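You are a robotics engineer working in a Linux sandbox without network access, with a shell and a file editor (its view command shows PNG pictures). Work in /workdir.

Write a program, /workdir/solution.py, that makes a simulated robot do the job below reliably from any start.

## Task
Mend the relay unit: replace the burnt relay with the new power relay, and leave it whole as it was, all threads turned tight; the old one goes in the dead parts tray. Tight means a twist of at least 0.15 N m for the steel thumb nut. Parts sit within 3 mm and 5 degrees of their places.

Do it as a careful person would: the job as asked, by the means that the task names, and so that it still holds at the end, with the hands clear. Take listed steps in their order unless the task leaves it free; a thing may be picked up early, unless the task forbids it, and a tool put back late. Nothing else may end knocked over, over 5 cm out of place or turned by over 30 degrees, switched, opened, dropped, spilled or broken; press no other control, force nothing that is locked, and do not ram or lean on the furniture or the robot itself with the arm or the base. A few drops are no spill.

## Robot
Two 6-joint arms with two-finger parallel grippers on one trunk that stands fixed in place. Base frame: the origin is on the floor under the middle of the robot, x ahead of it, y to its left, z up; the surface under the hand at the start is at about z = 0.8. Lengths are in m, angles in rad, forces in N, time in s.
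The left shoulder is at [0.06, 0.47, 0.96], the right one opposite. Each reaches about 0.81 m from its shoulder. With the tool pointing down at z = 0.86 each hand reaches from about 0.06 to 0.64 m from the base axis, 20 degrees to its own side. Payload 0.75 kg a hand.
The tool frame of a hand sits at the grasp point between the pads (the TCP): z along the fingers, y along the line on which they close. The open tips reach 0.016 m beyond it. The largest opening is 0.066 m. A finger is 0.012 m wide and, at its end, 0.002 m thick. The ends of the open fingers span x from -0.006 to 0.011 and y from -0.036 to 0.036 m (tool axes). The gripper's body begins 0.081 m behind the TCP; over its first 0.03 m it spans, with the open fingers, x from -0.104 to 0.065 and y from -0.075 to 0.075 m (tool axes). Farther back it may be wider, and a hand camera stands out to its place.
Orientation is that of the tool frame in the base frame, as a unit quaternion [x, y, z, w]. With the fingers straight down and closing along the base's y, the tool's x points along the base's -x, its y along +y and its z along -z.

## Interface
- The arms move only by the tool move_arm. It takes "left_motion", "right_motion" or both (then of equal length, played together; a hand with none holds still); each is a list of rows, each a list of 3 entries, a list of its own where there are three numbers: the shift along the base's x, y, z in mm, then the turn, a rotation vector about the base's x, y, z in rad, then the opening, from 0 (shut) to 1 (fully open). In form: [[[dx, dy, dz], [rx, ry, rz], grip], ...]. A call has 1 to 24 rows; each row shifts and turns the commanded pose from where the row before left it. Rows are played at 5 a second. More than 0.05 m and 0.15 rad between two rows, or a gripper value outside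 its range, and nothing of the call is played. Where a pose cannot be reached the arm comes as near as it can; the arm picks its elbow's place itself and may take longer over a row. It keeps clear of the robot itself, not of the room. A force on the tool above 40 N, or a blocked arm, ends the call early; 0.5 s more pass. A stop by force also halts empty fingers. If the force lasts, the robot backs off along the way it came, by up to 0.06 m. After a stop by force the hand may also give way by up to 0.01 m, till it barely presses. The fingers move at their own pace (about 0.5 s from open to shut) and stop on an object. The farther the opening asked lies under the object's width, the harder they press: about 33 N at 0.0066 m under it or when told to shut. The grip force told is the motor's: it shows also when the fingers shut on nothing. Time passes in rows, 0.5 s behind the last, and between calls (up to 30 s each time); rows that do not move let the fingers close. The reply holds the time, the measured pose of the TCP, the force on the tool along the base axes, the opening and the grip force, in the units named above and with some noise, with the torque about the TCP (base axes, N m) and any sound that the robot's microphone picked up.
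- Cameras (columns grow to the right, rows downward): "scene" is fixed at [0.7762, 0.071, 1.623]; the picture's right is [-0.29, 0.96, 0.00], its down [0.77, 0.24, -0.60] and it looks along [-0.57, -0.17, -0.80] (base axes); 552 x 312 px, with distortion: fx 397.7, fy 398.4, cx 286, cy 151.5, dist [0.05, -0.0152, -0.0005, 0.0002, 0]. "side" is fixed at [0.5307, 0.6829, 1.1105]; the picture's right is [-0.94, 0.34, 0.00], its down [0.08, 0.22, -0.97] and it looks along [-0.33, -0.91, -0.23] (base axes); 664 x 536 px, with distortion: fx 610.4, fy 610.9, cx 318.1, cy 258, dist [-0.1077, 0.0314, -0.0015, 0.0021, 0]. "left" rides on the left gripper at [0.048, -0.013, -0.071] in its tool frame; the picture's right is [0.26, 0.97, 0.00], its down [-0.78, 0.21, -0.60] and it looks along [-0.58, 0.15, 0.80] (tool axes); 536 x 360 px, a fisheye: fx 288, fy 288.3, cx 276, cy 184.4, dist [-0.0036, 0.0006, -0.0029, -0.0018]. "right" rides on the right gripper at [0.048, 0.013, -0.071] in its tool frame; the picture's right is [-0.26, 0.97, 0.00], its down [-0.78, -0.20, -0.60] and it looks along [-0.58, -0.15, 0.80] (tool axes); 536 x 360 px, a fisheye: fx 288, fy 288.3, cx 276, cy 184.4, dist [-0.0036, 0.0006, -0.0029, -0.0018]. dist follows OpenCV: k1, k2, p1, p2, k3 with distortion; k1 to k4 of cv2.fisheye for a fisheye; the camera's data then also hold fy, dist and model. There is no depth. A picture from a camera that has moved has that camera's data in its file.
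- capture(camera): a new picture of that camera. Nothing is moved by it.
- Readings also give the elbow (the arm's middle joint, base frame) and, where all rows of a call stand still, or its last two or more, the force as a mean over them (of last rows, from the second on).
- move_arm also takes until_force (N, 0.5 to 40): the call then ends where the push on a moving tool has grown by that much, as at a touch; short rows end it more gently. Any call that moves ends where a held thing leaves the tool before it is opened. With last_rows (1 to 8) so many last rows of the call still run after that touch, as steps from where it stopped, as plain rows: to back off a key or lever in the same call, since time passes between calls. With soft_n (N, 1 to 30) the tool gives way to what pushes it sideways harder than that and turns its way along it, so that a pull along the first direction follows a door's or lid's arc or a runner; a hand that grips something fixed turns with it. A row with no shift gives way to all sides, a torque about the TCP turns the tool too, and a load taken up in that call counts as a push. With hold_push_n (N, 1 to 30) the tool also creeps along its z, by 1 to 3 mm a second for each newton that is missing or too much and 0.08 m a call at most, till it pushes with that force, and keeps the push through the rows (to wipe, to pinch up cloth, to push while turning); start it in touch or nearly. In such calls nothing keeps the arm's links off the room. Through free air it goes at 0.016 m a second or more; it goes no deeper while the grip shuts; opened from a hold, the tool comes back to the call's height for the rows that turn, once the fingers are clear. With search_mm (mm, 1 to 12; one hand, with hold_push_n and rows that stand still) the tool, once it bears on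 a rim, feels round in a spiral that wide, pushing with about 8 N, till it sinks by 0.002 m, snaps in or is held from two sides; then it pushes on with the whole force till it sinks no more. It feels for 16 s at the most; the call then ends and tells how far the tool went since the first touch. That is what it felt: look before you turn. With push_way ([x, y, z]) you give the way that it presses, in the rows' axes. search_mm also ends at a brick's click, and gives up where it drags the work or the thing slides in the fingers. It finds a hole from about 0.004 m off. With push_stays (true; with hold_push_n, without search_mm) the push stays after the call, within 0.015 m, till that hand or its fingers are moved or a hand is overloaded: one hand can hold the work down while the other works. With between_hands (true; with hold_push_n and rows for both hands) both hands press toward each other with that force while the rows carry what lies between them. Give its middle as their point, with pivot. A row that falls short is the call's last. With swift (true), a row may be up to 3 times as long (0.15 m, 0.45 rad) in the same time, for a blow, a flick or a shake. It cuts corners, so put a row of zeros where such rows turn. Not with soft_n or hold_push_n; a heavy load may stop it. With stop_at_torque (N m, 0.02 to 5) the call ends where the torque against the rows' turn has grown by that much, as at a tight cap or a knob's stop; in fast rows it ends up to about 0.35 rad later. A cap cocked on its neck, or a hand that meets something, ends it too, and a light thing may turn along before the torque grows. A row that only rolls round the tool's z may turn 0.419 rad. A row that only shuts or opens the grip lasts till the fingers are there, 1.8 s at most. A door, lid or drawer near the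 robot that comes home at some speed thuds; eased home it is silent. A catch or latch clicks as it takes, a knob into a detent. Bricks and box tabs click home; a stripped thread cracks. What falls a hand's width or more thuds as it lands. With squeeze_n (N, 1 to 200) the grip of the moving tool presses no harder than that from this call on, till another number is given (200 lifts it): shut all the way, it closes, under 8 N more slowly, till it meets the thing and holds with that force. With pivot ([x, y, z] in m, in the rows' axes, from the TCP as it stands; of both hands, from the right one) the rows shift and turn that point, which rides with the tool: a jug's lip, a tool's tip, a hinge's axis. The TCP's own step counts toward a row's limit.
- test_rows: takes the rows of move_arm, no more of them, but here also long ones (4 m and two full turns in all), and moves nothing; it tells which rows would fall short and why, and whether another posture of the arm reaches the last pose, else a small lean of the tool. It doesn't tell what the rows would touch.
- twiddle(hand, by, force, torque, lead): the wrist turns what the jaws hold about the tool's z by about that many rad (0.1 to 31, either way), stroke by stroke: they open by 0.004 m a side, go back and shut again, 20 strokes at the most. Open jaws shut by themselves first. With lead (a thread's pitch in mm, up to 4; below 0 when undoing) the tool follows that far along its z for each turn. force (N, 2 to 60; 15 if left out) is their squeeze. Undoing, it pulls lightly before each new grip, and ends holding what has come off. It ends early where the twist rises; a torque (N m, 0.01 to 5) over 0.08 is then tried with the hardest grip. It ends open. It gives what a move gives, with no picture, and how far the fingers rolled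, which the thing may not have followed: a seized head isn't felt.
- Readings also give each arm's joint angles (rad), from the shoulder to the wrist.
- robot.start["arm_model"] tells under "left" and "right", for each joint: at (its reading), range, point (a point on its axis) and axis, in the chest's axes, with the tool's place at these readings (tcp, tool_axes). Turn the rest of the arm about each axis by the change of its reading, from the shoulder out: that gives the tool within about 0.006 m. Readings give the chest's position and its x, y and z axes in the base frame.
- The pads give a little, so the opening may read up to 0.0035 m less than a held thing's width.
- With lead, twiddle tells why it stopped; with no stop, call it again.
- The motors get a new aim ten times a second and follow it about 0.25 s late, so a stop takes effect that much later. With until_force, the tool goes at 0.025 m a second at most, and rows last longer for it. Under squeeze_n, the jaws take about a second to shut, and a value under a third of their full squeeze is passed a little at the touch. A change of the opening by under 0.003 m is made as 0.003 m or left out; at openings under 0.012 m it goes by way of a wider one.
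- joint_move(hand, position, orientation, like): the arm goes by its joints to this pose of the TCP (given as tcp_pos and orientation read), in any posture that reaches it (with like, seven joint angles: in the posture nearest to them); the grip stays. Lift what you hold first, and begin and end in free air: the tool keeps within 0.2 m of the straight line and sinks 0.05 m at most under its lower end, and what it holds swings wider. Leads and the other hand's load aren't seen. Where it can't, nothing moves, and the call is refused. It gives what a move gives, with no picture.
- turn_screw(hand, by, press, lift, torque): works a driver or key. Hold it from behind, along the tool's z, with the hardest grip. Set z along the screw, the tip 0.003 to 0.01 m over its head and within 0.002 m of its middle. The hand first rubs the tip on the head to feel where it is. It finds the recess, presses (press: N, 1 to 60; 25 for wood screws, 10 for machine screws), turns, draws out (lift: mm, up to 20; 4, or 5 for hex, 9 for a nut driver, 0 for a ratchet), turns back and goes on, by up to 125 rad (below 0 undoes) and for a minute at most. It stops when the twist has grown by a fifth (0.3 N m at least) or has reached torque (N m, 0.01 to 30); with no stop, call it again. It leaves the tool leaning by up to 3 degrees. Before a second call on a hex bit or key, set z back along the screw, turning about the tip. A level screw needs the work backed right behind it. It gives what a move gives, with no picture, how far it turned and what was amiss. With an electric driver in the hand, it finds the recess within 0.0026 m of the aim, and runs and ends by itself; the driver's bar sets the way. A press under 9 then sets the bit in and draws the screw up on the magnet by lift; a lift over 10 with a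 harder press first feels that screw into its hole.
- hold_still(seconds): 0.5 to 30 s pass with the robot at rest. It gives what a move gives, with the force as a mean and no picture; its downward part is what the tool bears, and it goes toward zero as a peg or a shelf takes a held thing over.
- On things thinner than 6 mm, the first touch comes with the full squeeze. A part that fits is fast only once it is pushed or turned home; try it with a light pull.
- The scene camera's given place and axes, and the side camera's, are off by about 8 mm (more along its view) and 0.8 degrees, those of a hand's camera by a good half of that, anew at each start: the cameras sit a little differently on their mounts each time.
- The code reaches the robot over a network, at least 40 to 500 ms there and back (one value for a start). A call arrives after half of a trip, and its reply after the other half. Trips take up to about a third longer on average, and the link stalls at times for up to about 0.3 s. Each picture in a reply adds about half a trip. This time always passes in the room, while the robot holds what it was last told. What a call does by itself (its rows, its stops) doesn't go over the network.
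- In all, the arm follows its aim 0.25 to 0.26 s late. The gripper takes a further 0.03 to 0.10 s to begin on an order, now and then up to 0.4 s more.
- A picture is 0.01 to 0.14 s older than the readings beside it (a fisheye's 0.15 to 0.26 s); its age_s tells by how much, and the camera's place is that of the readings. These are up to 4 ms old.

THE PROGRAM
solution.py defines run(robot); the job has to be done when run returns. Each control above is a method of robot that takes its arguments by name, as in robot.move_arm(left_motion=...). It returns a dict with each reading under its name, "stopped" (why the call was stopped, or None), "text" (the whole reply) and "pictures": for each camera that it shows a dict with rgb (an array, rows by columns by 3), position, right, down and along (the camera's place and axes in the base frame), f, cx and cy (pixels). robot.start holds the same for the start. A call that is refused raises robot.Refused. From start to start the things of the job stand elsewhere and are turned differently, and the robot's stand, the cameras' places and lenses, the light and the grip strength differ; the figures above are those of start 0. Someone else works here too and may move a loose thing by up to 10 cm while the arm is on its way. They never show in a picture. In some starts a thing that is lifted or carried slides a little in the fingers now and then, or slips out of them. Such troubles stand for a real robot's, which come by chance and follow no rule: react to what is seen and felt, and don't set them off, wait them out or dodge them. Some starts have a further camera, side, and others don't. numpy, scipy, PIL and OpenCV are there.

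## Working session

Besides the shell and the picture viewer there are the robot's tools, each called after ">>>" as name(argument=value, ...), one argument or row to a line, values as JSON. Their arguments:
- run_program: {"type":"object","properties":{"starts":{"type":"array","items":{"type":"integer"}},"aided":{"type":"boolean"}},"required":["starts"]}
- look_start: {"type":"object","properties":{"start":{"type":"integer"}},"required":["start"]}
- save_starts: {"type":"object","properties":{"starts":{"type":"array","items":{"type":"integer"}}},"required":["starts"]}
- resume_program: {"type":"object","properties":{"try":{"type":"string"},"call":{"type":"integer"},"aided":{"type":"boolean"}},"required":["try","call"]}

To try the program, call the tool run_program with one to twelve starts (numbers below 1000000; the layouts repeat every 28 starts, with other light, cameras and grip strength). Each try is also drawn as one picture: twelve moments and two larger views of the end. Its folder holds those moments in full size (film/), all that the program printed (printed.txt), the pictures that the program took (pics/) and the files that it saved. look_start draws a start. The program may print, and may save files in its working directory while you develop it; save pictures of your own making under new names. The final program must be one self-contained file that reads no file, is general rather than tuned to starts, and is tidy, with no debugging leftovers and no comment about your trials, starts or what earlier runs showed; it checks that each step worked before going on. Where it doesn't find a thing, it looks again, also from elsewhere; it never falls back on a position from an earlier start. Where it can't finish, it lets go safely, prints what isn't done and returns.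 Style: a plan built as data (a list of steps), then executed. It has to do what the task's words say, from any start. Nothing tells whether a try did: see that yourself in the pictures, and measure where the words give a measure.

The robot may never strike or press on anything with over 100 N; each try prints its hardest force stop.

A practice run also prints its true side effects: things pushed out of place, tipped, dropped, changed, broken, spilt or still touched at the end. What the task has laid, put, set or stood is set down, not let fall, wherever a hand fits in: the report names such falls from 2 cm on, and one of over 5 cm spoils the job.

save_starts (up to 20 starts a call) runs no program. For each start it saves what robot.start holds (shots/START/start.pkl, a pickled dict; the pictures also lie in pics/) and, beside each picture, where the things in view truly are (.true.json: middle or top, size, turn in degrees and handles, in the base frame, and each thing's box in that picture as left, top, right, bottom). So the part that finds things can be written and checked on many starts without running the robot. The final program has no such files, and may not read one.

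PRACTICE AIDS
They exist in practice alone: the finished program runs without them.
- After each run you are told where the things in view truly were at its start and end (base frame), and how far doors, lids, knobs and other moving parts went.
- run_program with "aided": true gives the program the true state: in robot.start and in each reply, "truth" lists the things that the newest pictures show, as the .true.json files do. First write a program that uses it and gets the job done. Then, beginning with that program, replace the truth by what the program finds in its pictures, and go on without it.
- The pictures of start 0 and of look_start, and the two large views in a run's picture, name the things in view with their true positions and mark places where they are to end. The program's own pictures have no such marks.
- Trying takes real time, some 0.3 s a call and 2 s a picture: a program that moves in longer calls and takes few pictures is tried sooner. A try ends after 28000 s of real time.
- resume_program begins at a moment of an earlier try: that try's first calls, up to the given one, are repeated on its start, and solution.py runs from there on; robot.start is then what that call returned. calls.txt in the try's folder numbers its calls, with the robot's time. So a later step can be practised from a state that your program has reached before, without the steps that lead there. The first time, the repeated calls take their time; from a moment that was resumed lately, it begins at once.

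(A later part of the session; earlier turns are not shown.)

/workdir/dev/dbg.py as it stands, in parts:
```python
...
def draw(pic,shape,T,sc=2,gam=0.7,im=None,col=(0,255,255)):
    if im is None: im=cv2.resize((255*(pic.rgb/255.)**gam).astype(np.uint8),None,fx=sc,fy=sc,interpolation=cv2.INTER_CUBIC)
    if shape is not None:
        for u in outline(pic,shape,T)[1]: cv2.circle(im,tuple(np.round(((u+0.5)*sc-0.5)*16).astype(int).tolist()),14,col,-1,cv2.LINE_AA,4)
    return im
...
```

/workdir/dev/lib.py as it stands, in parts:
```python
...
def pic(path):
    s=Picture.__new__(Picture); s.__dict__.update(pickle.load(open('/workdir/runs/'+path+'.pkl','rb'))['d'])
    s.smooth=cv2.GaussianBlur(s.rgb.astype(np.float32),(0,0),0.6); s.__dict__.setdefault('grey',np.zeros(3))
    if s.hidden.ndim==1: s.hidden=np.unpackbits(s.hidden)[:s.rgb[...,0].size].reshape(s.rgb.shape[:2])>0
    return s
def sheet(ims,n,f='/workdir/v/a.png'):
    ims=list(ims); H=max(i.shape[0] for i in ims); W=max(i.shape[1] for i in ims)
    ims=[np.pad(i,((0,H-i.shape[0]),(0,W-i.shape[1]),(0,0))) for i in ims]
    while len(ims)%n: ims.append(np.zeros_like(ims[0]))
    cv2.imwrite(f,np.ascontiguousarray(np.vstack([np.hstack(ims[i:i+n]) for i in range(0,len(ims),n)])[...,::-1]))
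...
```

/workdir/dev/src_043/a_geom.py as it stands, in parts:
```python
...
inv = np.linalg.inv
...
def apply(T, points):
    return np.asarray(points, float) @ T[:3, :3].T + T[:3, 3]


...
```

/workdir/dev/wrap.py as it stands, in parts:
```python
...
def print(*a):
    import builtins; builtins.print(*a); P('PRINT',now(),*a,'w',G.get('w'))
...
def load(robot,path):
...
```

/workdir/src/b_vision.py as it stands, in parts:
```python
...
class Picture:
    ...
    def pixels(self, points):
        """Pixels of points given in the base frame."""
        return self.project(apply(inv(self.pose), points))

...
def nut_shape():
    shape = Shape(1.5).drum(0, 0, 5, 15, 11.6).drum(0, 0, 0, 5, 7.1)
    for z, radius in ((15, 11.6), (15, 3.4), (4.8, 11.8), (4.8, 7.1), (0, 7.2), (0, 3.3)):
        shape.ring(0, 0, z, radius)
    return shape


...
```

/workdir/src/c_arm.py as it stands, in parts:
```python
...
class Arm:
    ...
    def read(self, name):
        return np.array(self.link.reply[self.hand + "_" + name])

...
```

```bash
cd /workdir && sed -n 1,285p src/b_vision.py
```

```text
# ---------------------------------------------------------------- pictures

def camera_pose(data):
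    axes = np.array([data["right"], data["down"], data["along"]]).T
    return pose(rot(rotvec(axes)), data["position"])


class Picture:
    """A picture with its lens; `pose` is the camera's place in the base frame."""

    def __init__(self, data):
        self.rgb = data["rgb"]
        self.size = np.array(self.rgb.shape[1::-1])
        self.focal = np.array([data["f"], data.get("fy", data["f"])])
        self.centre = np.array([data["cx"], data["cy"]])
        self.dist = np.array(data.get("dist", np.zeros(5)), float)
        self.fisheye = data.get("model") == "fisheye"
        self.smooth = cv2.GaussianBlur(self.rgb.astype(np.float32), (0, 0), 0.6)
        self.pose = camera_pose(data)
        self.hidden = np.zeros(self.rgb.shape[:2], bool)
        self.grey = np.zeros(3)

    def project(self, points):
        """Pixels of points given in the camera's frame."""
        k, xy, z = self.dist, points[..., :2], points[..., 2:]
        if self.fisheye:
            r = norm(xy, axis=-1, keepdims=True) + 1e-12
            t = np.minimum(np.arctan2(r, z), 1.45)
            s = t * t
            flat = xy / r * t * (1 + s * (k[0] + s * (k[1] + s * (k[2] + s * k[3]))))
        else:
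            flat = np.clip(xy / np.maximum(z, 1e-3), -1.2, 1.2)
            s = (flat * flat).sum(-1, keepdims=True)
            skew = 2 * (flat @ k[[3, 2]])[..., None]
            flat = flat * (1 + s * (k[0] + s * (k[1] + s * k[4])) + skew) + s * k[[3, 2]]
        return flat * self.focal + self.centre

    def pixels(self, points):
        """Pixels of points given in the base frame."""
        return self.project(apply(inv(self.pose), points))

    def rays(self, pixels):
        """Directions of pixels, in the camera's frame."""
        flat = ((np.reshape(pixels, (-1, 2)) - self.centre) / self.focal)[:, None]
        lens = cv2.fisheye if self.fisheye else cv2
        flat = lens.undistortPoints(flat, np.eye(3), self.dist)[:, 0]
        return unit(np.c_[flat, np.ones(len(flat))])

    def on_level(self, pixels, z):
        """Where these pixels meet the level plane at height z."""
        rays, eye = self.rays(pixels) @ self.pose[:3, :3].T, self.pose[:3, 3]
        return eye + rays * (z - eye[2]) / np.minimum(rays[:, 2:], -0.02)

    def inside(self, pixels, margin=4):
        ok = ((pixels > margin) & (pixels < self.size - 1 - margin)).all(-1)
        return ok & ~self.pick(self.hidden, pixels)

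    def pick(self, image, pixels):
        index = np.clip(np.rint(pixels).astype(int), 0, self.size - 1)
        return image[index[..., 1], index[..., 0]]

    def colours(self, pixels):
        where = [pixels[..., 1], pixels[..., 0]]
        return np.stack([map_coordinates(self.smooth[..., c], where, order=1, mode="nearest")
                         for c in range(3)], -1)

    def edges(self, pixels, normals, reach):
        """Offset and strength of the likeliest edge along each normal."""
        offsets = np.arange(-reach - 1, reach + 1.01, 0.5)
        lines = pixels[:, None] + normals[:, None] * offsets[:, None]
        across = (normals[:, ::-1] * [-1, 1])[:, None]
        profile = sum(self.colours(lines + across * a) for a in (-1, 0, 1)) / 3
        slope = norm(profile[:, 2:] - profile[:, :-2], axis=2)
        before, here, after, offsets = slope[:, :-2], slope[:, 1:-1], slope[:, 2:], offsets[2:-2]
        merit = np.sqrt(here) * np.exp(-0.5 * (offsets / (0.8 * reach)) ** 2)
        merit *= (here >= before) & (here >= after)
        best = np.arange(len(pixels)), merit.argmax(1)
        bend = np.minimum(before[best] - 2 * here[best] + after[best], -1e-6)
        fine = np.clip(0.25 * (before[best] - after[best]) / bend, -0.5, 0.5)
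        return offsets[best[1]] + fine, here[best] * (merit[best] > 0)

    def grain(self, blur):
        """Per pixel, the slope's direction as a complex number of twice its angle; near 1 on a clear edge."""
        slopes = [cv2.Sobel(np.log(self.smooth + 15), cv2.CV_32F, i, 1 - i) / 8 for i in (1, 0)]
        squares = ((slopes[0] + 1j * slopes[1]) ** 2).mean(2)
        squares *= self.inside(np.indices(self.size).T) / (np.abs(squares) + 0.04 ** 2)
        return cv2.GaussianBlur(np.dstack([squares.real, squares.imag]), (0, 0), blur) @ [1, 1j]

    def silhouette(self, points):
        """Mask of the convex body with these outline points (camera frame)."""
        mask = np.zeros(self.rgb.shape[:2], np.uint8)
        hull = cv2.convexHull(np.rint(self.project(points)).astype(np.int32))
        return cv2.fillConvexPoly(mask, hull, 1)

    def hide(self, points, margin):
        """Masks the convex body with these outline points (base frame)."""
        self.hidden |= grown(self.silhouette(apply(inv(self.pose), points)), margin)

    def balance(self, grey):
        """Takes the colour cast out, given the colours of something grey."""
        self.grey = np.log(np.median(grey, 0) + 3)

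    def hues(self, blur):
        """Per pixel: red against blue, green against both, and brightness; all as logarithms."""
        r, g, b = (np.log(cv2.GaussianBlur(self.smooth, (0, 0), blur) + 3) - self.grey).transpose(2, 0, 1)
        return r - b, g - (r + b) / 2, g

    def green(self):
        warm, green, _ = self.hues(1.0)
        return (green > 0.06) & (np.abs(warm) < 0.25) & ~self.hidden

    def steel(self):
        warm, green, light = self.hues(0.8)
        return (np.abs(warm) < 0.25) & (np.abs(green) < 0.06) & (light > 0.3) & ~self.hidden

    def orange(self):
        """Orange, or the yellow that glare makes of it."""
        warm, green, _ = self.hues(0.4)
        glare = (warm / 2 + green > 0.12) & (self.smooth[..., 0] > 0.88 * self.smooth[..., 0].max())
        return (glare | (warm > 0.42) & (warm / 2 - green > 0.16)) & ~self.hidden

    def brown(self):
        """The dark, mottled brown of a burnt case."""
        warm, green, light = self.hues(0.8)
        dark = (warm > -0.15) & (warm < 0.9) & (light < 0.6) & ~self.hidden
        reddish = dark & (warm > 0.1) & (warm / 2 - green > 0.035)
        return dark & (cv2.GaussianBlur(reddish * 1.0, (0, 0), 3) > 0.25)


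def grown(mask, radius):
    disc = cv2.getStructuringElement(cv2.MORPH_ELLIPSE, (2 * radius + 1,) * 2)
    return cv2.dilate(mask.astype(np.uint8), disc) > 0


# ---------------------------------------------------------------- shapes

class Shape:
    """Edge points and convex solids of a thing, in its own frame; drawn in mm."""

    def __init__(self, step=3.0):
        self.step = step
        self.points, self.ways, self.solids = np.zeros((0, 3)), np.zeros((0, 3)), []

    def add(self, points, ways):
        self.points = np.vstack([self.points, points * MM])
        self.ways = np.vstack([self.ways, unit(ways)])
        return self

    def line(self, a, b):
        a, way = np.array(a, float), np.subtract(b, a)
        trim = min(1 / norm(way), 0.25)
        shares = np.linspace(trim, 1 - trim, max(2, int(norm(way) / self.step)))[:, None]
        return self.add(a + shares * way, way + 0 * shares)

    def loop(self, corners):
        for i, corner in enumerate(corners):
            self.line(corners[i - 1], corner)
        return self

    def rect(self, x0, x1, y0, y1, z):
        return self.loop([(x0, y0, z), (x1, y0, z), (x1, y1, z), (x0, y1, z)])

    def ring(self, x, y, z, radius):
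        count = max(12, int(2 * np.pi * radius / min(self.step, 2)))
        a = np.linspace(0, 2 * np.pi, count, endpoint=False)
        spokes = np.c_[np.cos(a), np.sin(a), 0 * a]
        return self.add([x, y, z] + radius * spokes, np.cross(UP, spokes))

    def block(self, x0, x1, y0, y1, z0, z1):
        limits = np.array([x1, y1, z1, -x0, -y0, -z0]) * MM
        self.solids.append((np.vstack([np.eye(3), -np.eye(3)]), limits))
        return self

    def drum(self, x, y, z0, z1, radius):
        a = np.linspace(0, 2 * np.pi, 16, endpoint=False)
        spokes = np.c_[np.cos(a), np.sin(a), 0 * a]
        limits = np.r_[spokes[:, :2] @ [x, y] + radius, z1, -z0] * MM
        self.solids.append((np.vstack([spokes, UP, -UP]), limits))
        return self

    def box(self, x0, x1, y0, y1, z0, z1):
        for x in (x0, x1):
            for y in (y0, y1):
                self.line((x, y, z0), (x, y, z1))
        self.rect(x0, x1, y0, y1, z0).rect(x0, x1, y0, y1, z1)
        return self.block(x0, x1, y0, y1, z0, z1)

    def room(self, points):
        """At least how far each point is from the solids."""
        return np.min([(points @ normals.T - limits).max(1) for normals, limits in self.solids], 0)

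    def resting(self, R, point):
        """The pose with this turn at which the shape's middle is over a point and its lowest edge level with it."""
        points = self.points @ R.T
        return pose(R, point - np.r_[(points.min(0) + points.max(0))[:2] / 2, points[:, 2].min()])

    def seen_from(self, eye):
        seen = np.ones(len(self.points), bool)
        for normals, limits in self.solids:
            room = limits - 0.4 * MM - self.points @ normals.T
            pace = (eye - self.points) @ normals.T
            share = room / np.where(np.abs(pace) < 1e-12, 1e-12, pace)
            enter, leave = np.where(pace < 0, share, 0), np.where(pace >= 0, share, 1)
            seen &= np.maximum(enter.max(1), 0) >= np.minimum(leave.min(1), 1)
        return seen


def outline(picture, shape, T):
    """Visible edge points of a shape at pose T (camera frame): index, pixel, normal."""
    points = apply(T, shape.points)
    pixels = picture.project(points)
    along = picture.project(points + shape.ways @ T[:3, :3].T * 1e-4) - pixels
    seen = np.flatnonzero(shape.seen_from(inv(T)[:3, 3]) & picture.inside(pixels))
    return seen, pixels[seen], unit(along[seen, ::-1] * [1, -1])


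class Fit:
    """A shape's pose fitted to the edges in one or more pictures.

    `views` pairs each picture with its camera's pose in the frame of `guess`;
    `spread` tells how far the guess may be off: shifts, then turns, in the shape's axes.
    """

    def __init__(self, shape, views, guess, spread, reaches=(8, 5, 3, 2, 2)):
        self.pose, self.score, self.count = guess, 0.0, 0
        middle = shift(*shape.points.mean(0))
        prior = 0.25 / np.square(spread)
        for reach in reaches:
            marks = []
            for picture, camera in views:
                seen, pixels, normals = outline(picture, shape, inv(camera) @ self.pose)
                offsets, strength = picture.edges(pixels, normals, reach)
                marks.append((picture, inv(camera), shape.points[seen], normals,
                              pixels + normals * offsets[:, None], np.clip(strength / 8 - 0.4, 0, 1)))
            trust = np.concatenate([mark[5] for mark in marks])
            if len(trust) < 8:
                return
            for turn in range(4):
                misses, J = map(np.concatenate, zip(*[self.misses(middle, *m[:5]) for m in marks]))
                weights = trust / (1 + (misses / max(0.45 * reach * 0.7 ** turn, 0.5)) ** 2) ** 2
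                off = gap(np.eye(4), inv(guess @ middle) @ self.pose @ middle)
                self.information = J.T @ (J * weights[:, None]) + np.diag(prior)
                step = -np.linalg.solve(self.information, J.T @ (weights * misses) + prior * off)
                self.pose = self.pose @ middle @ moved(np.eye(4), step) @ inv(middle)
        self.good = (np.abs(misses) < 1) & (trust > 0.3)
        self.score, self.count = self.good.mean(), self.good.sum()

    def misses(self, middle, picture, to_camera, points, normals, marks):
        T = to_camera @ self.pose
        seen = apply(T, points)
        pixels = picture.project(seen)
        slopes = np.stack([((picture.project(seen + axis * 1e-5) - pixels) * normals).sum(1) / 1e-5
                           for axis in T[:3, :3].T], 1)
        J = np.c_[slopes, np.cross(points - middle[:3, 3], slopes)]
        return ((pixels - marks) * normals).sum(1), J


def best_fit(shape, views, guesses, spread, reaches=(8, 5, 3, 2, 2)):
    return max((Fit(shape, views, guess, spread, reaches) for guess in guesses), key=lambda fit: fit.score)


def finger_edges(width):
    """The sharp edges of both fingers that the hand's camera sees, in the tool frame."""
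    shape = Shape(2.0)
    for side in (-1, 1):
        y, flip = side * width / MM / 2, np.array([1, side, 1])
        near, far = np.array([9.13, y, 16.1]), np.array([-1.37, y, 15.9])
        shape.line(near, far)
        shape.line(near, near + 27 * flip * [0.174, 0.513, -1])
        shape.line(far, far + 37 * flip * [-0.353, 0.096, -1])
    return shape


def finger_mask(picture, mount, width, margin):
    """The pixels that the fingers cover."""
    sections = np.array([[(9.3, 0, 16.2), (9.3, 2, 16.2), (-1.5, 2, 16), (-1.5, 0, 16)],
                         [(16.5, 3.9, -25), (16.5, 22, -25), (-16, 22, -25), (-16, 3.9, -25)],
                         [(25, 10, -66), (25, 45, -66), (-31, 45, -66), (-31, 7.8, -66)]])
    shares, mask = np.linspace(0, 1, 6)[:, None, None, None], 0
    for side in (-1, 1):
        finger = (sections * MM + [0, width / 2, 0]) * [1, side, 1]
        for corners in (finger[:2].reshape(-1, 3), finger[1:].reshape(-1, 3)):
            hull = (corners[:, None] * shares + corners * (1 - shares)).reshape(-1, 3)
            mask = mask | picture.silhouette(apply(inv(mount), hull))
```

```bash
cd /workdir && python3 - <<'E'
exec(open('dev/lib.py').read())
ims=[]
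def crop(p,fit,r=45,sc=3,on=True):
    s=pic(p); c=s.pixels(apply(fit,[0,0,0.0075]))
    im=draw(s,nut_shape() if on else None,inv(s.pose)@fit,sc=sc); im=np.pad(im,((300,300),(300,300),(0,0)))
    x,y=(c*sc+300).astype(int); return im[y-r*sc:y+r*sc,x-r*sc:x+r*sc]
for run,k in (('13',187),('13',140),('3',203),('23',154),('22',44),('22',82)):
    fit=pic('045_start%s/p%03d'%(run,k)).fit
    ims+= [crop('045_start%s/p%03d'%(run,j),fit,on=(j==k)) for j in (k-2,k-1,k)]
sheet(ims,6)
E
```

```text
(no output)
```

View /workdir/v/a.png

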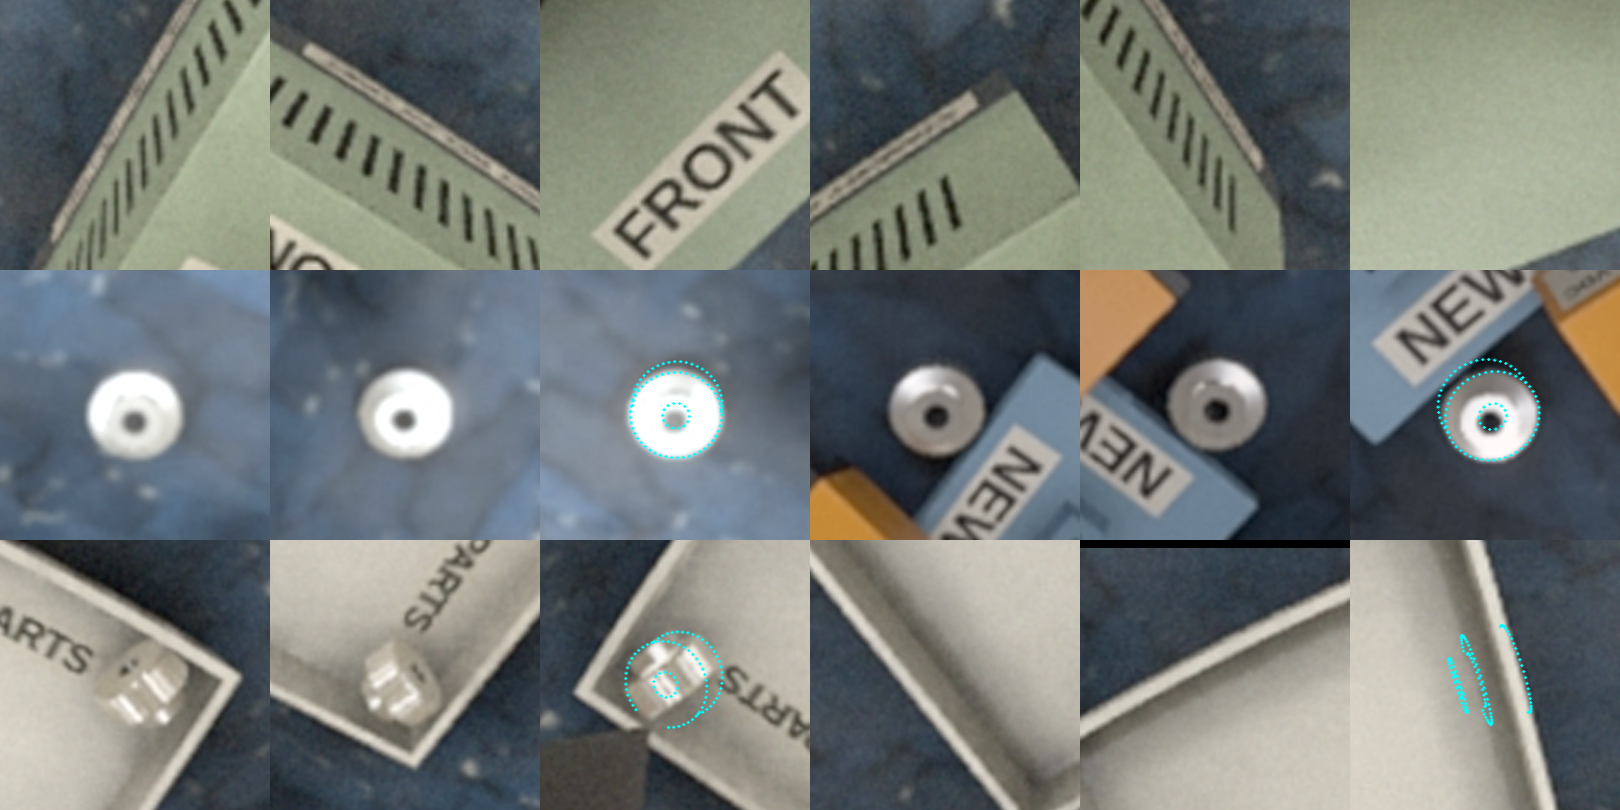

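```bash
cd /workdir && show(){ sed -n "/$2/,/$3/p" runs/045_start$1/log.txt | grep -v "see .*relay unit OK\|axis" | cut -c1-200 | head -$4; }; echo == 20; show 20 "STEP 4" "STEP 5" 42 | tail -32; echo == 27;  grep -B6 -A3 "was blocked" runs/045_start27/log.txt | cut -c1-200 | head -30; echo == 19; grep -B5 -A6 "PRINT.*was blocked" runs/045_start19/log.txt | cut -c1-200; echo == 9;  grep -B4 -A1 "did not get to" runs/045_start9/log.txt runs/045_start3/log.txt -h | cut -c1-200
```

```text
== 20
STEP 4 take off the right nut #298 t490
   creep r [0.3 -0.3 -22.9] True went [0.6 -1.2 -22.5] F [-0.2  0.9  2.6] #314 t510
   stroke 0.9 -5.50 False to -5.50 err [-0.4 0.1 -1.8] #320 t519
   stroke 1.7 -5.50 False to -5.50 err [0.2 0.1 -0.1] #328 t534
   stroke 2.6 -5.50 False to -5.50 err [-0.7 -0.2 -1.2] #334 t545
   stroke 3.5 -5.50 False to -5.49 err [1.7 2.8 1.0] #344 t562
   stroke 4.4 -5.50 False to -5.50 err [-1.3 -0.5 0.1] #353 t576
   stroke 5.2 -5.50 False to -5.51 err [1.5 0.7 0.8] #360 t589
   stroke 6.0 -5.50 False to -5.50 err [-0.9 -0.9 0.5] #369 t604
  grasp right thumb nut w 0.0217 f 32.9 hold [-1.2 0.1 19.5] moved [-0.3 -0.4 -0.1] #373 t610
   creep r [0.0 0.0 13.0] True went [0.8 0.4 13.9] F [ 0.5  0.4 -4.3] #380 t617
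INJECTED DROP thumb nut [372.3 -182.4 927.0] #382 t620
PRINT #385 t625 Could not take off the right nut: the thumb nut slipped out of the right hand. w 0.0217
   sight p069 thumb nut 0.77/205 contrast 0.78 [359.6 -155.9 898.8] tilt 3 head 54 T[356 -148 898 y-81.0 t0] #407 t665
   creep r [-0.1 0.8 -15.8] True went [-0.4 1.4 -15.9] F [-0.1 -0.2  2.5] #424 t688
   !! #433 t701 ['stopped in row 13 (right hand): the held thing left the tool; the commanded pose is now the measured one']
PRINT #434 t702 Could not take off the right nut: the right arm was stopped: stopped in row 13 (right hand): the held thing left the tool; the commanded pose is now the measured one. w 0.0224
   creep r [-0.3 -0.7 -16.4] True went [-0.3 -0.9 -15.8] F [1.1 2.4 2.7] #451 t726
   !! #456 t733 ['stopped in row 8 (right hand): the held thing left the tool; the commanded pose is now the measured one']
PRINT #457 t734 Could not take off the right nut: the right arm was stopped: stopped in row 8 (right hand): the held thing left the tool; the commanded pose is now the measured one. w 0.0224
   see p076 relay unit FAIL 0.12/33 d [0.6 -5.7 2.4 -6.0 -1.7 -14.2] at [382.0 -93.8 801.9] -119.0 T[379 -92 849 y-126.0 t0]
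   creep r [0.0 -0.7 -16.1] True went [0.2 -0.9 -16.6] F [ 0.7 -0.8  3. ] #482 t765
   stroke 6.0 -5.50 False to -5.50 err [1.4 1.7 1.3] #489 t775
  grasp right thumb nut w 0.022 f 33.0 hold [-0.3 0.0 19.8] moved [-0.1 0.2 -0.3] #492 t779
   creep r [0.0 0.0 13.0] True went [0.0 0.3 13.1] F [ 0.3  0.1 -4.7] #498 t786
   look p081 thumb nut dhold [-2.7 -0.7 1.1 0.3 6.3 0.0] hold [-3.0 -0.7 20.9] fit 0.90/55 T[465 -403 832 y135.0 t1]
   creep r [-0.0 -0.0 -12.7] True went [0.0 0.1 -12.1] F [1.3 0.2 2.9] #505 t796
   creep r [-0.0 -0.0 -20.0] False went [0.8 -0.0 -12.6] F [ 2.2 -0.2  9.7] #512 t805
  release right thumb nut [466.5 -411.4 796.0] z [4.3 -5.7 1000.0] #514 t807
STEP 5 put the right nut on #514 t807
== 27
   creep l [0.0 0.0 30.0] True went [1.1 0.5 29.5] F [-2.1 -0.9 -4.5] #318 t512
   look p057 thumb nut dhold [-0.3 -0.0 2.7 5.7 -10.2 4.0] hold [7.3 -0.0 8.2] fit 0.82/82 T[403 609 833 y-37.0 t102]
   creep l [-0.0 -0.0 -11.9] True went [-1.0 -0.5 -12.7] F [-6.1  0.9  0.7] #326 t523
   creep l [-0.0 -0.0 -20.0] False went [0.8 0.2 -7.7] F [ 2.9 -0.8  6.7] #331 t528
  release left thumb nut [399.9 604.5 814.0] z [11.4 980.1 -198.1] #333 t531
   see p058 relay unit OK 0.94/349 d [0.3 0.1 0.4 1.9 -1.5 0.8] at [405.2 2.9 800.6] -107.9 T[405 1 849 y-108.0 t0]
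   !! #338 t545 ['the left forearm leant on something, up to 12 N', 'stopped in row 20 (left hand): the arm was blocked; the commanded pose is now the measured one']
PRINT #339 t547 Could not take off the left nut: the left arm was stopped: stopped in row 20 (left hand): the arm was blocked; the commanded pose is now the measured one. w 0.0219
   see p059 relay unit OK 0.90/344 d [0.9 -0.7 -0.7 -3.4 -8.9 -1.5] at [406.1 2.2 799.9] -108.0 T[405 1 849 y-108.0 t0]
   !! #343 t559 ['the left forearm leant on something, up to 19 N', 'stopped in row 21 (left hand): the arm was blocked; the commanded pose is now the measured one']
PRINT #344 t560 Could not take off the left nut: the left arm was stopped: stopped in row 21 (left hand): the arm was blocked; the commanded pose is now the measured one. w 0.0219
   see p060 relay unit OK 0.89/337 d [-0.9 0.3 0.2 -0.2 10.6 0.8] at [405.2 2.4 800.2] -108.0 T[405 1 849 y-108.0 t0]
   !! #348 t572 ['the left forearm leant on something, up to 28 N']
   !! #349 t574 ['the left forearm leant on something, up to 31 N', 'hardest press of base, trunk or arm so far: 31 N']
== 19
   stroke 0.6 0.50 False to 0.52 err [-2.1 -0.8 -0.5] #934 t1475
   see p140 relay unit FAIL 0.65/92 d [-0.4 -1.3 0.6 -12.2 -3.4 -7.2] at [461.4 -121.8 800.7] -124.9 T[455 -109 849 y-124.0 t0]
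   stroke 0.1 2.93 False to 2.94 err [-6.6 3.4 0.9] #949 t1495
   see p141 relay unit OK 0.85/88 d [0.3 0.3 -0.3 -4.5 -5.9 -6.4] at [462.0 -120.2 799.8] -124.9 T[455 -109 849 y-124.0 t0]
   !! #954 t1502 ['stopped in row 4 (right hand): the arm was blocked (hand on something outside); the commanded pose is now the measured one']
PRINT #955 t1504 Could not tighten the left nut: the right arm was stopped: stopped in row 4 (right hand): the arm was blocked (hand on something outside); the commanded pose is now the measured one. 
   see p142 relay unit OK 0.96/449 d [0.6 -1.4 0.2 1.3 -1.2 -3.0] at [462.6 -121.7 800.0] -125.1 T[456 -109 849 y-124.0 t0]
   sight p145 thumb nut 0.80/212 contrast 0.79 [512.8 -70.5 892.1] tilt 3 head 39 T[505 -58 892 y55.0 t0] #971 t1530
   see p146 relay unit OK 0.89/116 d [-0.5 0.5 -0.2 -1.8 1.3 -1.1] at [462.1 -121.2 799.8] -125.1 T[456 -109 849 y-124.0 t0]
   see p147 relay unit OK 0.88/111 d [0.1 0.2 0.4 -0.6 0.6 -1.4] at [462.2 -120.9 800.2] -125.2 T[456 -109 849 y-124.0 t0]
   axis changed by [-37.0 9.9 -0.4] sag [22.6 18.3 4.2] tool z [66.8 125.5 -989.8]
   creep r [0.0 -0.6 -21.6] True went [-1.3 -1.0 -22.3] F [ 9.8  9.8 -1.4] #990 t1558
== 9
   !! #432 t706 ["right hand out of reach, approached as far as the arm can: row 1 (row 1: the arm would meet the robot's body; short by 0.009 m and"]
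   !! #436 t709 ["right hand out of reach, approached as far as the arm can: row 1 (row 1: the arm would meet the robot's body; short by 0.01 m and "]
   !! #437 t710 ["right hand out of reach, approached as far as the arm can: row 1 (row 1: the arm would meet the robot's body; short by 0.009 m and"]
   !! #439 t712 ["right hand out of reach, approached as far as the arm can: row 1 (row 1: the arm would meet the robot's body; short by 0.012 m and"]
PRINT #441 t714 Could not take off the right nut: the right hand did not get to its place. w 0.0221
   see p086 relay unit OK 0.89/306 d [-0.0 0.0 0.1 0.0 0.3 -0.3] at [331.7 -188.8 799.8] -80.6 T[337 -197 849 y-81.0 t0]
--
   !! #592 t949 ["right hand out of reach, approached as far as the arm can: row 1 (row 1: the arm would meet the robot's body; short by 0.011 m and"]
   !! #594 t950 ["right hand out of reach, approached as far as the arm can: row 1 (row 1: the arm would meet the robot's body; short by 0.012 m and"]
   !! #597 t953 ["right hand out of reach, approached as far as the arm can: row 1 (row 1: the arm would meet the robot's body; short by 0.011 m and"]
   !! #600 t955 ["right hand out of reach, approached as far as the arm can: row 1 (row 1: the arm would meet the robot's body; short by 0.012 m and"]
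PRINT #600 t955 Could not take off the right nut: the right hand did not get to its place. w 0.0221
   see p120 relay unit OK 0.97/385 d [0.0 0.1 -0.0 0.3 -0.4 0.1] at [344.4 -59.3 800.2] -110.3 T[341 -55 849 y-109.0 t0]
```

```bash
cd /workdir && sed -n "/STEP 8/,/STEP 9/p" runs/045_start19/log.txt | cut -c1-170 | grep -v "see .*OK" | head -50; for s in 20 5 14 16 18 19 3; do echo "== $s"; sed -n "/STEP 6/,/STEP 7/p;/STEP 8/,/STEP 9/p" runs/045_start$s/log.txt | grep "stroke\|STEP" | awk '{if($1=="STEP") printf "\n"; else printf "%s/%s%s(%.0f) ", $2,$3,substr($4,1,1),sqrt(substr($8,2)^2+$9^2)}'; echo; done
```

```text
STEP 8 tighten the left nut #832 t1317
   axis changed by [-16.8 -2.3 -1.9] sag [27.8 22.6 5.7] tool z [95.4 107.3 -989.6]
   creep r [-0.0 0.1 -16.6] True went [-0.8 -0.6 -19.6] F [ 7.4  7.9 -0.6] #849 t1338
   stroke 5.1 5.50 False to 5.49 err [-0.1 0.6 3.5] #856 t1349
   stroke 4.3 5.50 False to 5.50 err [-1.4 -1.1 2.9] #866 t1366
   stroke 3.4 5.50 False to 5.51 err [-1.1 1.4 -0.6] #877 t1385
   stroke 2.5 5.50 False to 5.49 err [-0.4 -1.2 -3.0] #889 t1405
   stroke 1.6 5.50 False to 5.51 err [-0.2 0.6 -1.6] #901 t1425
   stroke 0.8 5.50 False to 5.50 err [-2.6 -1.6 2.7] #910 t1442
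   !! #925 t1462 ['stopped in row 3 (right hand): the torque grew by the amount asked; the commanded pose is now the measured one']
   stroke 0.6 4.14 True to 0.71 err [1.8 2.1 0.8] #927 t1465
   stroke 0.6 0.50 False to 0.52 err [-2.1 -0.8 -0.5] #934 t1475
   see p140 relay unit FAIL 0.65/92 d [-0.4 -1.3 0.6 -12.2 -3.4 -7.2] at [461.4 -121.8 800.7] -124.9 T[455 -109 849 y-124.0 t0]
   stroke 0.1 2.93 False to 2.94 err [-6.6 3.4 0.9] #949 t1495
   !! #954 t1502 ['stopped in row 4 (right hand): the arm was blocked (hand on something outside); the commanded pose is now the measured one']
PRINT #955 t1504 Could not tighten the left nut: the right arm was stopped: stopped in row 4 (right hand): the arm was blocked (hand on something outside); the commanded 
   sight p145 thumb nut 0.80/212 contrast 0.79 [512.8 -70.5 892.1] tilt 3 head 39 T[505 -58 892 y55.0 t0] #971 t1530
   axis changed by [-37.0 9.9 -0.4] sag [22.6 18.3 4.2] tool z [66.8 125.5 -989.8]
   creep r [0.0 -0.6 -21.6] True went [-1.3 -1.0 -22.3] F [ 9.8  9.8 -1.4] #990 t1558
   !! #997 t1568 ['stopped in row 4 (right hand): the torque grew by the amount asked; the commanded pose is now the measured one']
   stroke 0.0 0.50 True to 0.12 err [0.8 0.6 -1.3] #999 t1571
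   !! #1006 t1579 ['stopped in row 3 (right hand): the torque grew by the amount asked; the commanded pose is now the measured one']
   stroke 0.0 0.50 True to 0.05 err [0.7 -0.7 -0.6] #1008 t1581
   stroke 0.0 0.45 False to 0.46 err [-4.7 -0.2 -0.4] #1015 t1591
   stroke 0.0 0.45 False to 0.45 err [-0.9 -0.2 0.6] #1027 t1606
  proud p152 thumb nut [0.7 0.3 -0.9] 0.92/82 T[505 -57 892 y42.0 t0]
STEP 9 take the hands away #1033 t1613
== 20

5.1/5.50F(0) 4.3/5.50F(0) 3.4/5.50F(1) 2.5/5.50F(1) 1.6/5.50F(0) 0.8/5.50F(1) 0.1/4.18F(2) 0.0/0.50F(2) 0.0/0.50F(1) 0.0/0.50T(1) 0.0/0.50F(3) 0.0/0.50T(1) 0.0/0.45F(2) 0.0/0.45F(2) 

5.1/5.50F(1) 4.3/5.50F(3) 3.4/5.50F(1) 2.5/5.50F(1) 1.6/5.50F(1) 0.8/5.50F(2) 0.1/4.19F(1) 0.0/0.50F(0) 0.0/0.50T(1) 0.0/0.50T(1) 0.0/0.45F(1) 0.0/0.45F(1) 

== 5

5.1/5.50F(0) 4.3/5.50F(3) 3.4/5.50F(2) 2.5/5.50F(2) 1.6/5.50F(1) 0.8/5.50F(2) 0.1/4.20F(2) 0.0/0.50F(2) 0.0/0.50F(3) 0.0/0.50T(0) 0.0/0.50T(2) 0.0/0.45F(2) 0.0/0.45F(2) 0.0/0.50T(1) 0.0/0.50T(1) 0.0/0.45F(2) 0.0/0.45F(1) 

5.1/5.50F(0) 4.3/5.50F(2) 3.4/5.50F(2) 2.5/5.50F(2) 1.6/5.50F(1) 0.8/5.50F(1) 0.1/4.13F(0) 0.0/0.50F(1) 0.0/0.50F(0) 0.0/0.50T(0) 0.0/0.50T(1) 0.0/0.45F(2) 0.0/0.45F(2) 

== 14

5.1/5.50F(1) 4.3/5.50F(1) 3.4/5.50F(4) 2.5/5.50F(1) 1.6/5.50F(0) 0.8/5.50F(3) 0.1/4.18F(2) 0.0/0.50F(0) 0.0/0.50F(1) 0.0/0.50T(1) 0.0/0.50T(1) 0.0/0.45F(3) 0.0/0.45F(3) 

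5.1/5.50F(4) 4.2/5.50F(2) 3.4/5.50F(1) 2.5/5.50F(0) 1.6/5.50F(1) 0.8/5.50F(3) 0.1/4.14F(2) 0.0/0.50F(2) 0.0/0.50F(2) 0.0/0.50T(1) 0.0/0.50T(0) 0.0/0.45F(0) 0.0/0.45F(1) 

== 16

5.1/5.50F(3) 4.3/5.50F(3) 3.4/5.50F(3) 2.5/5.50F(2) 1.6/5.50F(1) 0.8/5.50F(3) 0.1/4.18F(3) 0.0/0.50F(1) 0.0/0.50F(1) 0.0/0.50T(2) 0.0/0.50F(3) 0.0/0.50T(2) 0.0/0.45F(4) 0.0/0.45F(4) 

5.1/5.50F(2) 4.3/5.50F(2) 3.4/5.50F(2) 2.5/5.50F(3) 1.6/5.50F(2) 0.8/5.50F(2) 0.1/4.17F(2) 0.0/0.50F(1) 0.0/0.50F(1) 0.0/0.50F(2) 0.0/0.50F(2) 0.0/0.50F(2) 0.0/0.50T(2) 0.0/0.50T(1) 0.0/0.45F(1) 0.0/0.45F(1) 

== 18

5.1/5.50F(2) 4.3/5.50F(2) 3.4/5.50F(3) 2.5/5.50F(1) 1.6/5.50F(1) 0.8/5.50F(2) 0.1/4.19F(3) 0.0/0.50F(1) 0.0/0.50F(2) 0.0/0.50F(2) 0.0/0.50F(1) 0.0/0.50T(2) 0.0/0.50T(1) 0.0/0.45F(1) 0.0/0.45F(3) 

5.1/5.50F(0) 4.2/5.50F(1) 3.4/5.50F(1) 2.5/5.50F(1) 1.6/5.50F(3) 0.8/5.50F(1) 0.1/4.14F(3) 0.0/0.50F(2) 0.0/0.50F(2) 0.0/0.50T(1) 0.0/0.50T(1) 0.0/0.45F(0) 0.0/0.45F(1) 

== 19

5.1/5.50F(2) 4.3/5.50F(2) 3.4/5.50F(3) 2.5/5.50F(2) 1.6/5.50F(3) 0.8/5.50F(2) 0.1/4.15F(0) 0.0/0.50F(3) 0.0/0.50F(4) 0.0/0.50T(2) 0.0/0.50T(2) 0.0/0.45F(2) 0.0/0.45F(4) 

5.1/5.50F(1) 4.3/5.50F(2) 3.4/5.50F(2) 2.5/5.50F(1) 1.6/5.50F(1) 0.8/5.50F(3) 0.6/4.14T(3) 0.6/0.50F(2) 0.1/2.93F(7) 0.0/0.50T(1) 0.0/0.50T(1) 0.0/0.45F(5) 0.0/0.45F(1) 

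== 3

5.1/5.50F(0) 4.3/5.50F(1) 3.4/5.50F(5) 2.5/5.50F(1) 1.6/5.50F(1) 0.8/5.50F(1) 0.1/4.19F(3) 0.0/0.50F(2) 0.0/0.50F(0) 0.0/0.50T(3) 0.0/0.50T(2) 0.0/0.45F(3) 0.0/0.45F(1) 
```

```bash
cd /workdir && ls runs/045_start27/film | head -20; python3 - <<'E'
exec(open('dev/lib.py').read())
import glob
fs=sorted(glob.glob('runs/045_start27/film/*'))
sheet([cv2.imread(f)[...,::-1] for f in fs[2:4]],2)
E
```

```text
00_0s.png
01_79s.png
02_118s.png
03_248s.png
04_486s.png
05_748s.png
06_921s.png
07_1263s.png
08_1733s.png
09_2256s.png
10_2502s.png
11_2811s.png
```

View /workdir/v/a.png

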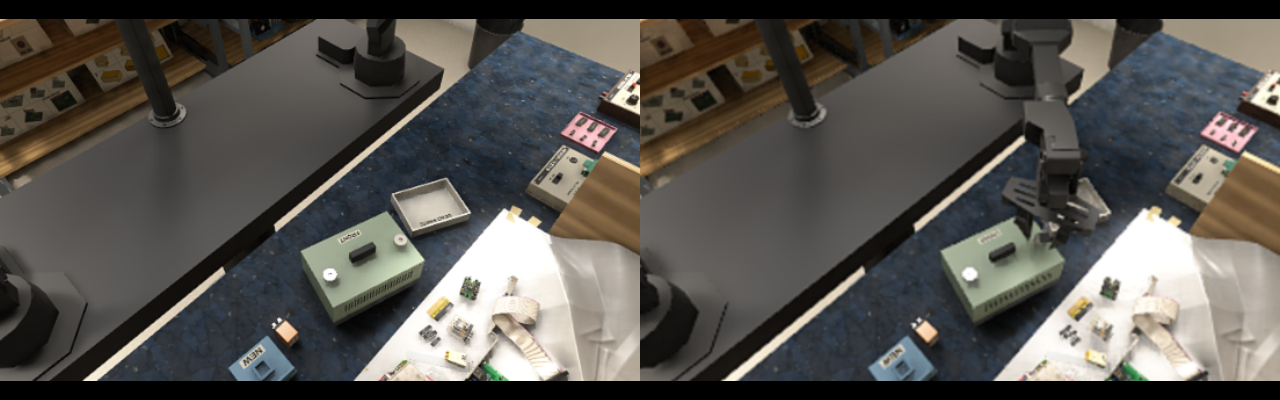

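```bash
cd /workdir && ls shots/27/pics; python3 - <<'E'
exec(open('dev/lib.py').read())
import glob
ims=[cv2.imread(f)[...,::-1] for f in sorted(glob.glob('start0/pics/000_side.png')+glob.glob('shots/27/pics/*side.png'))]
ims+=[cv2.imread(f)[...,::-1] for f in glob.glob('runs/045_start27/film/11*')]
ims+=[pic('045_start27/p061').rgb,pic('045_start27/p062').rgb,pic('045_start27/p063').rgb]
sheet(ims,3)
E
grep -A12 "up to 28 N" runs/045_start27/log.txt | cut -c1-200; grep -h "leant" runs/0[34]*/log.txt | cut -c1-150 | head; grep -l "leant" runs/*/log.txt
```

```text
000_left.json
000_left.png
000_left.true.json
000_right.json
000_right.png
000_right.true.json
000_scene.json
000_scene.png
000_scene.true.json
000_side.json
000_side.png
000_side.true.json
   !! #348 t572 ['the left forearm leant on something, up to 28 N']
   !! #349 t574 ['the left forearm leant on something, up to 31 N', 'hardest press of base, trunk or arm so far: 31 N']
   !! #352 t579 ['hardest press of base, trunk or arm so far: 31 N']
   sight p066 thumb nut 0.56/201 contrast 0.86 [397.3 611.6 811.4] tilt 87 head 179 T[403 606 812 y0.0 t90] #366 t604
  place thumb nut left [400.0 470.0]
  best grip z [-0.  0. -1.] y [-1.    0.02  0.  ] crowd 0 roll -1.2
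   creep l [0.2 -0.2 -39.4] True went [0.1 0.1 -39.7] F [0.9 1.5 2.7] #381 t622
  grasp left thumb nut w 0.0219 f 28.9 hold [14.3 -0.3 12.8] moved [-0.4 0.0 -0.5] #382 t623
   creep l [0.0 0.0 30.0] True went [0.8 -0.1 30.6] F [ 0.4 -0.7 -4.9] #386 t628
   look p067 thumb nut dhold [1.1 -0.1 0.7 0.5 11.2 -9.0] hold [15.3 -0.1 13.5] fit 0.74/71 T[401 465 836 y-10.0 t93]
   creep l [-0.0 -0.0 -15.2] True went [-1.2 -0.2 -16.4] F [-1.  0.  3.] #394 t639
   creep l [-0.0 -0.0 -20.0] False went [0.1 0.2 -8.1] F [0.4 1.  7. ] #399 t644
  release left thumb nut [396.4 460.8 810.4] z [-15.5 999.8 -15.0] #401 t648
   !! #338 t545 ['the left forearm leant on something, up to 12 N', 'stopped in row 20 (left hand): the arm was blocked; the commanded pose is now the
   !! #343 t559 ['the left forearm leant on something, up to 19 N', 'stopped in row 21 (left hand): the arm was blocked; the commanded pose is now the
   !! #348 t572 ['the left forearm leant on something, up to 28 N']
   !! #349 t574 ['the left forearm leant on something, up to 31 N', 'hardest press of base, trunk or arm so far: 31 N']
runs/045_start27/log.txt
```

View /workdir/v/a.png

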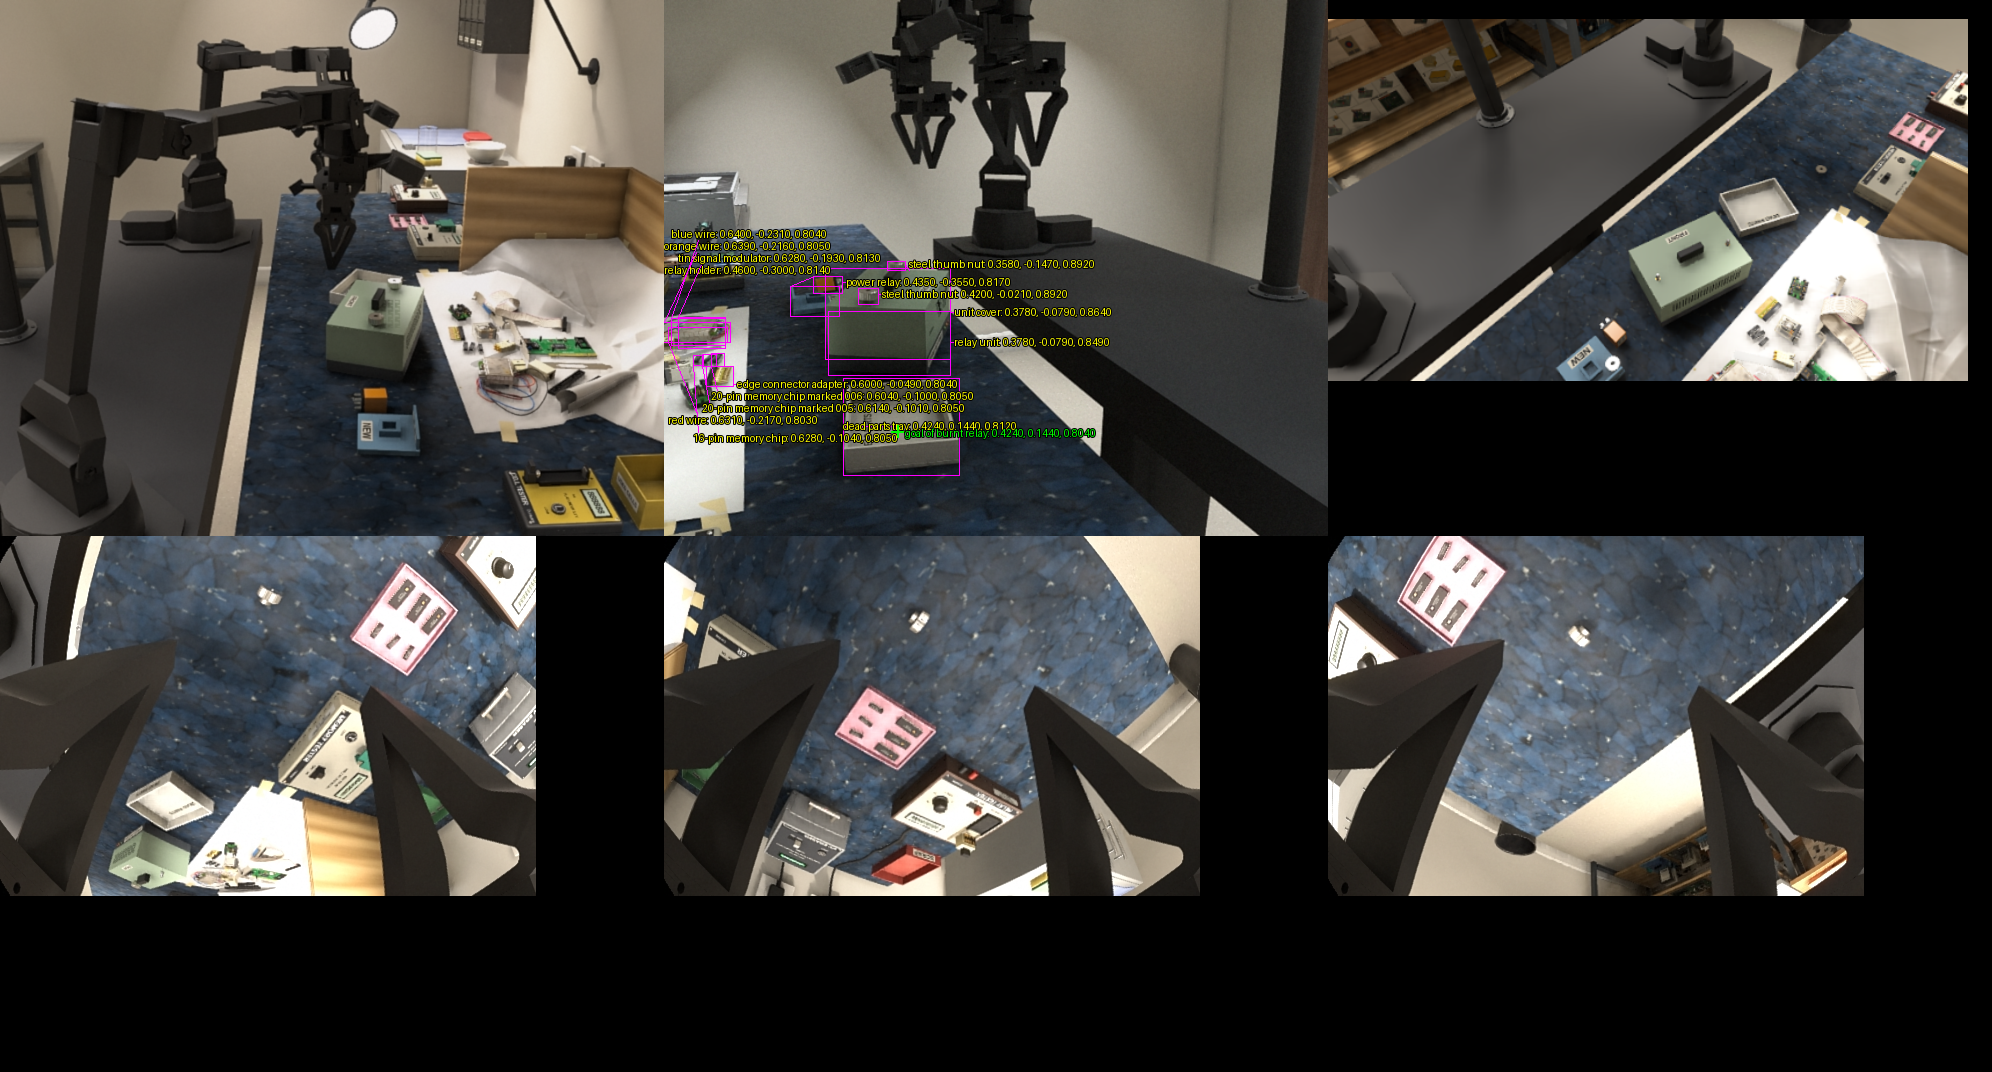

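>>> save_starts(
  starts=[55,83,111,139],
)

```text
shots/55: start.pkl, pics/000_scene.true.json, pics/000_right.true.json, pics/000_left.true.json, pics/000_side.true.json
shots/83: start.pkl, pics/000_scene.true.json, pics/000_right.true.json, pics/000_left.true.json, pics/000_side.true.json
shots/111: start.pkl, pics/000_scene.true.json, pics/000_right.true.json, pics/000_left.true.json, pics/000_side.true.json
shots/139: start.pkl, pics/000_scene.true.json, pics/000_right.true.json, pics/000_left.true.json, pics/000_side.true.json
```

```bash
cd /workdir && grep -n "^33[6-9]\|^34[0-9]" runs/045_start27/calls.txt | cut -c1-250 | head -16; python3 - <<'E'
exec(open('dev/lib.py').read())
import glob,json
ims=[]
for f in sorted(glob.glob('shots/*/pics/000_side.json')):
    d=json.load(open(f)); n=int(f.split('/')[1])
    if d['position'][1]<0:
        im=cv2.imread(f[:-4]+'png')[:230,:,::-1].copy(); cv2.putText(im,str(n),(5,25),0,0.9,(255,0,0),2); ims.append(cv2.resize(im,None,fx=0.6,fy=0.6)); print(n,np.round(d['position'],2),end='; ')
sheet(ims,4)
E
```

```text
336:336 539.4 s hold_still
337:337 539.6 s capture
338:338 545.2 s move_arm
339:339 546.8 s hold_still
340:340 551.5 s move_arm
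341:341 552.6 s hold_still
342:342 552.7 s capture
343:343 558.6 s move_arm
344:344 560.3 s hold_still
345:345 565.0 s move_arm
346:346 566.1 s hold_still
347:347 566.2 s capture
348:348 572.5 s move_arm
349:349 573.6 s hold_still
10 [ 0.25 -0.69  1.27]; 1040 [ 0.06 -0.71  1.24]; 11 [ 0.35 -0.73  1.12]; 111 [-0.19 -0.46  1.14]; 13 [ 0.66 -0.71  1.1 ]; 139 [ 0.09 -0.99  1.2 ]; 18 [ 0.1  -0.9   1.15]; 2 [ 0.46 -1.2   1.2 ]; 2042 [-0.17 -1.05  1.26]; 22 [-0.25 -0.51  1.27]; 23 [ 0.56 -1.09  1.29]; 24 [ 0.63 -1.07  1.19]; 25 [ 0.15 -1.08  1.43]; 26 [ 0.61 -0.76  1.15]; 27 [ 0.3  -0.97  1.35]; 30 [ 0.18 -1.18  1.32]; 3043 [ 0.32 -0.84  1.16]; 31 [-0.3  -0.5   1.19]; 32 [ 0.1  -0.76  1.12]; 33 [ 0.72 -0.49  1.28]; 34 [ 0.12 -0.82  1.2 ]; 35 [ 0.67 -0.61  1.11]; 36 [-0.18 -0.56  1.26]; 37 [-0.52 -0.35  1.14]; 38 [-0.18 -0.51  1.2 ]; 39 [ 0.15 -0.71  1.15]; 4 [ 0.25 -0.78  1.23]; 5 [ 0.22 -0.71  1.12]; 54044 [ 0.06 -0.73  1.17]; 55 [ 0.35 -0.66  1.17]; 6 [ 0.76 -1.1   1.42]; 65045 [ 0.39 -0.77  1.3 ]; 7 [-0.34 -0.45  1.23]; 76046 [ 0.03 -0.78  1.13]; 8 [-0.31 -0.46  1.1 ]; 9 [-0.44 -0.46  1.22]; 987047 [ 0.33 -0.82  1.23]; 
```

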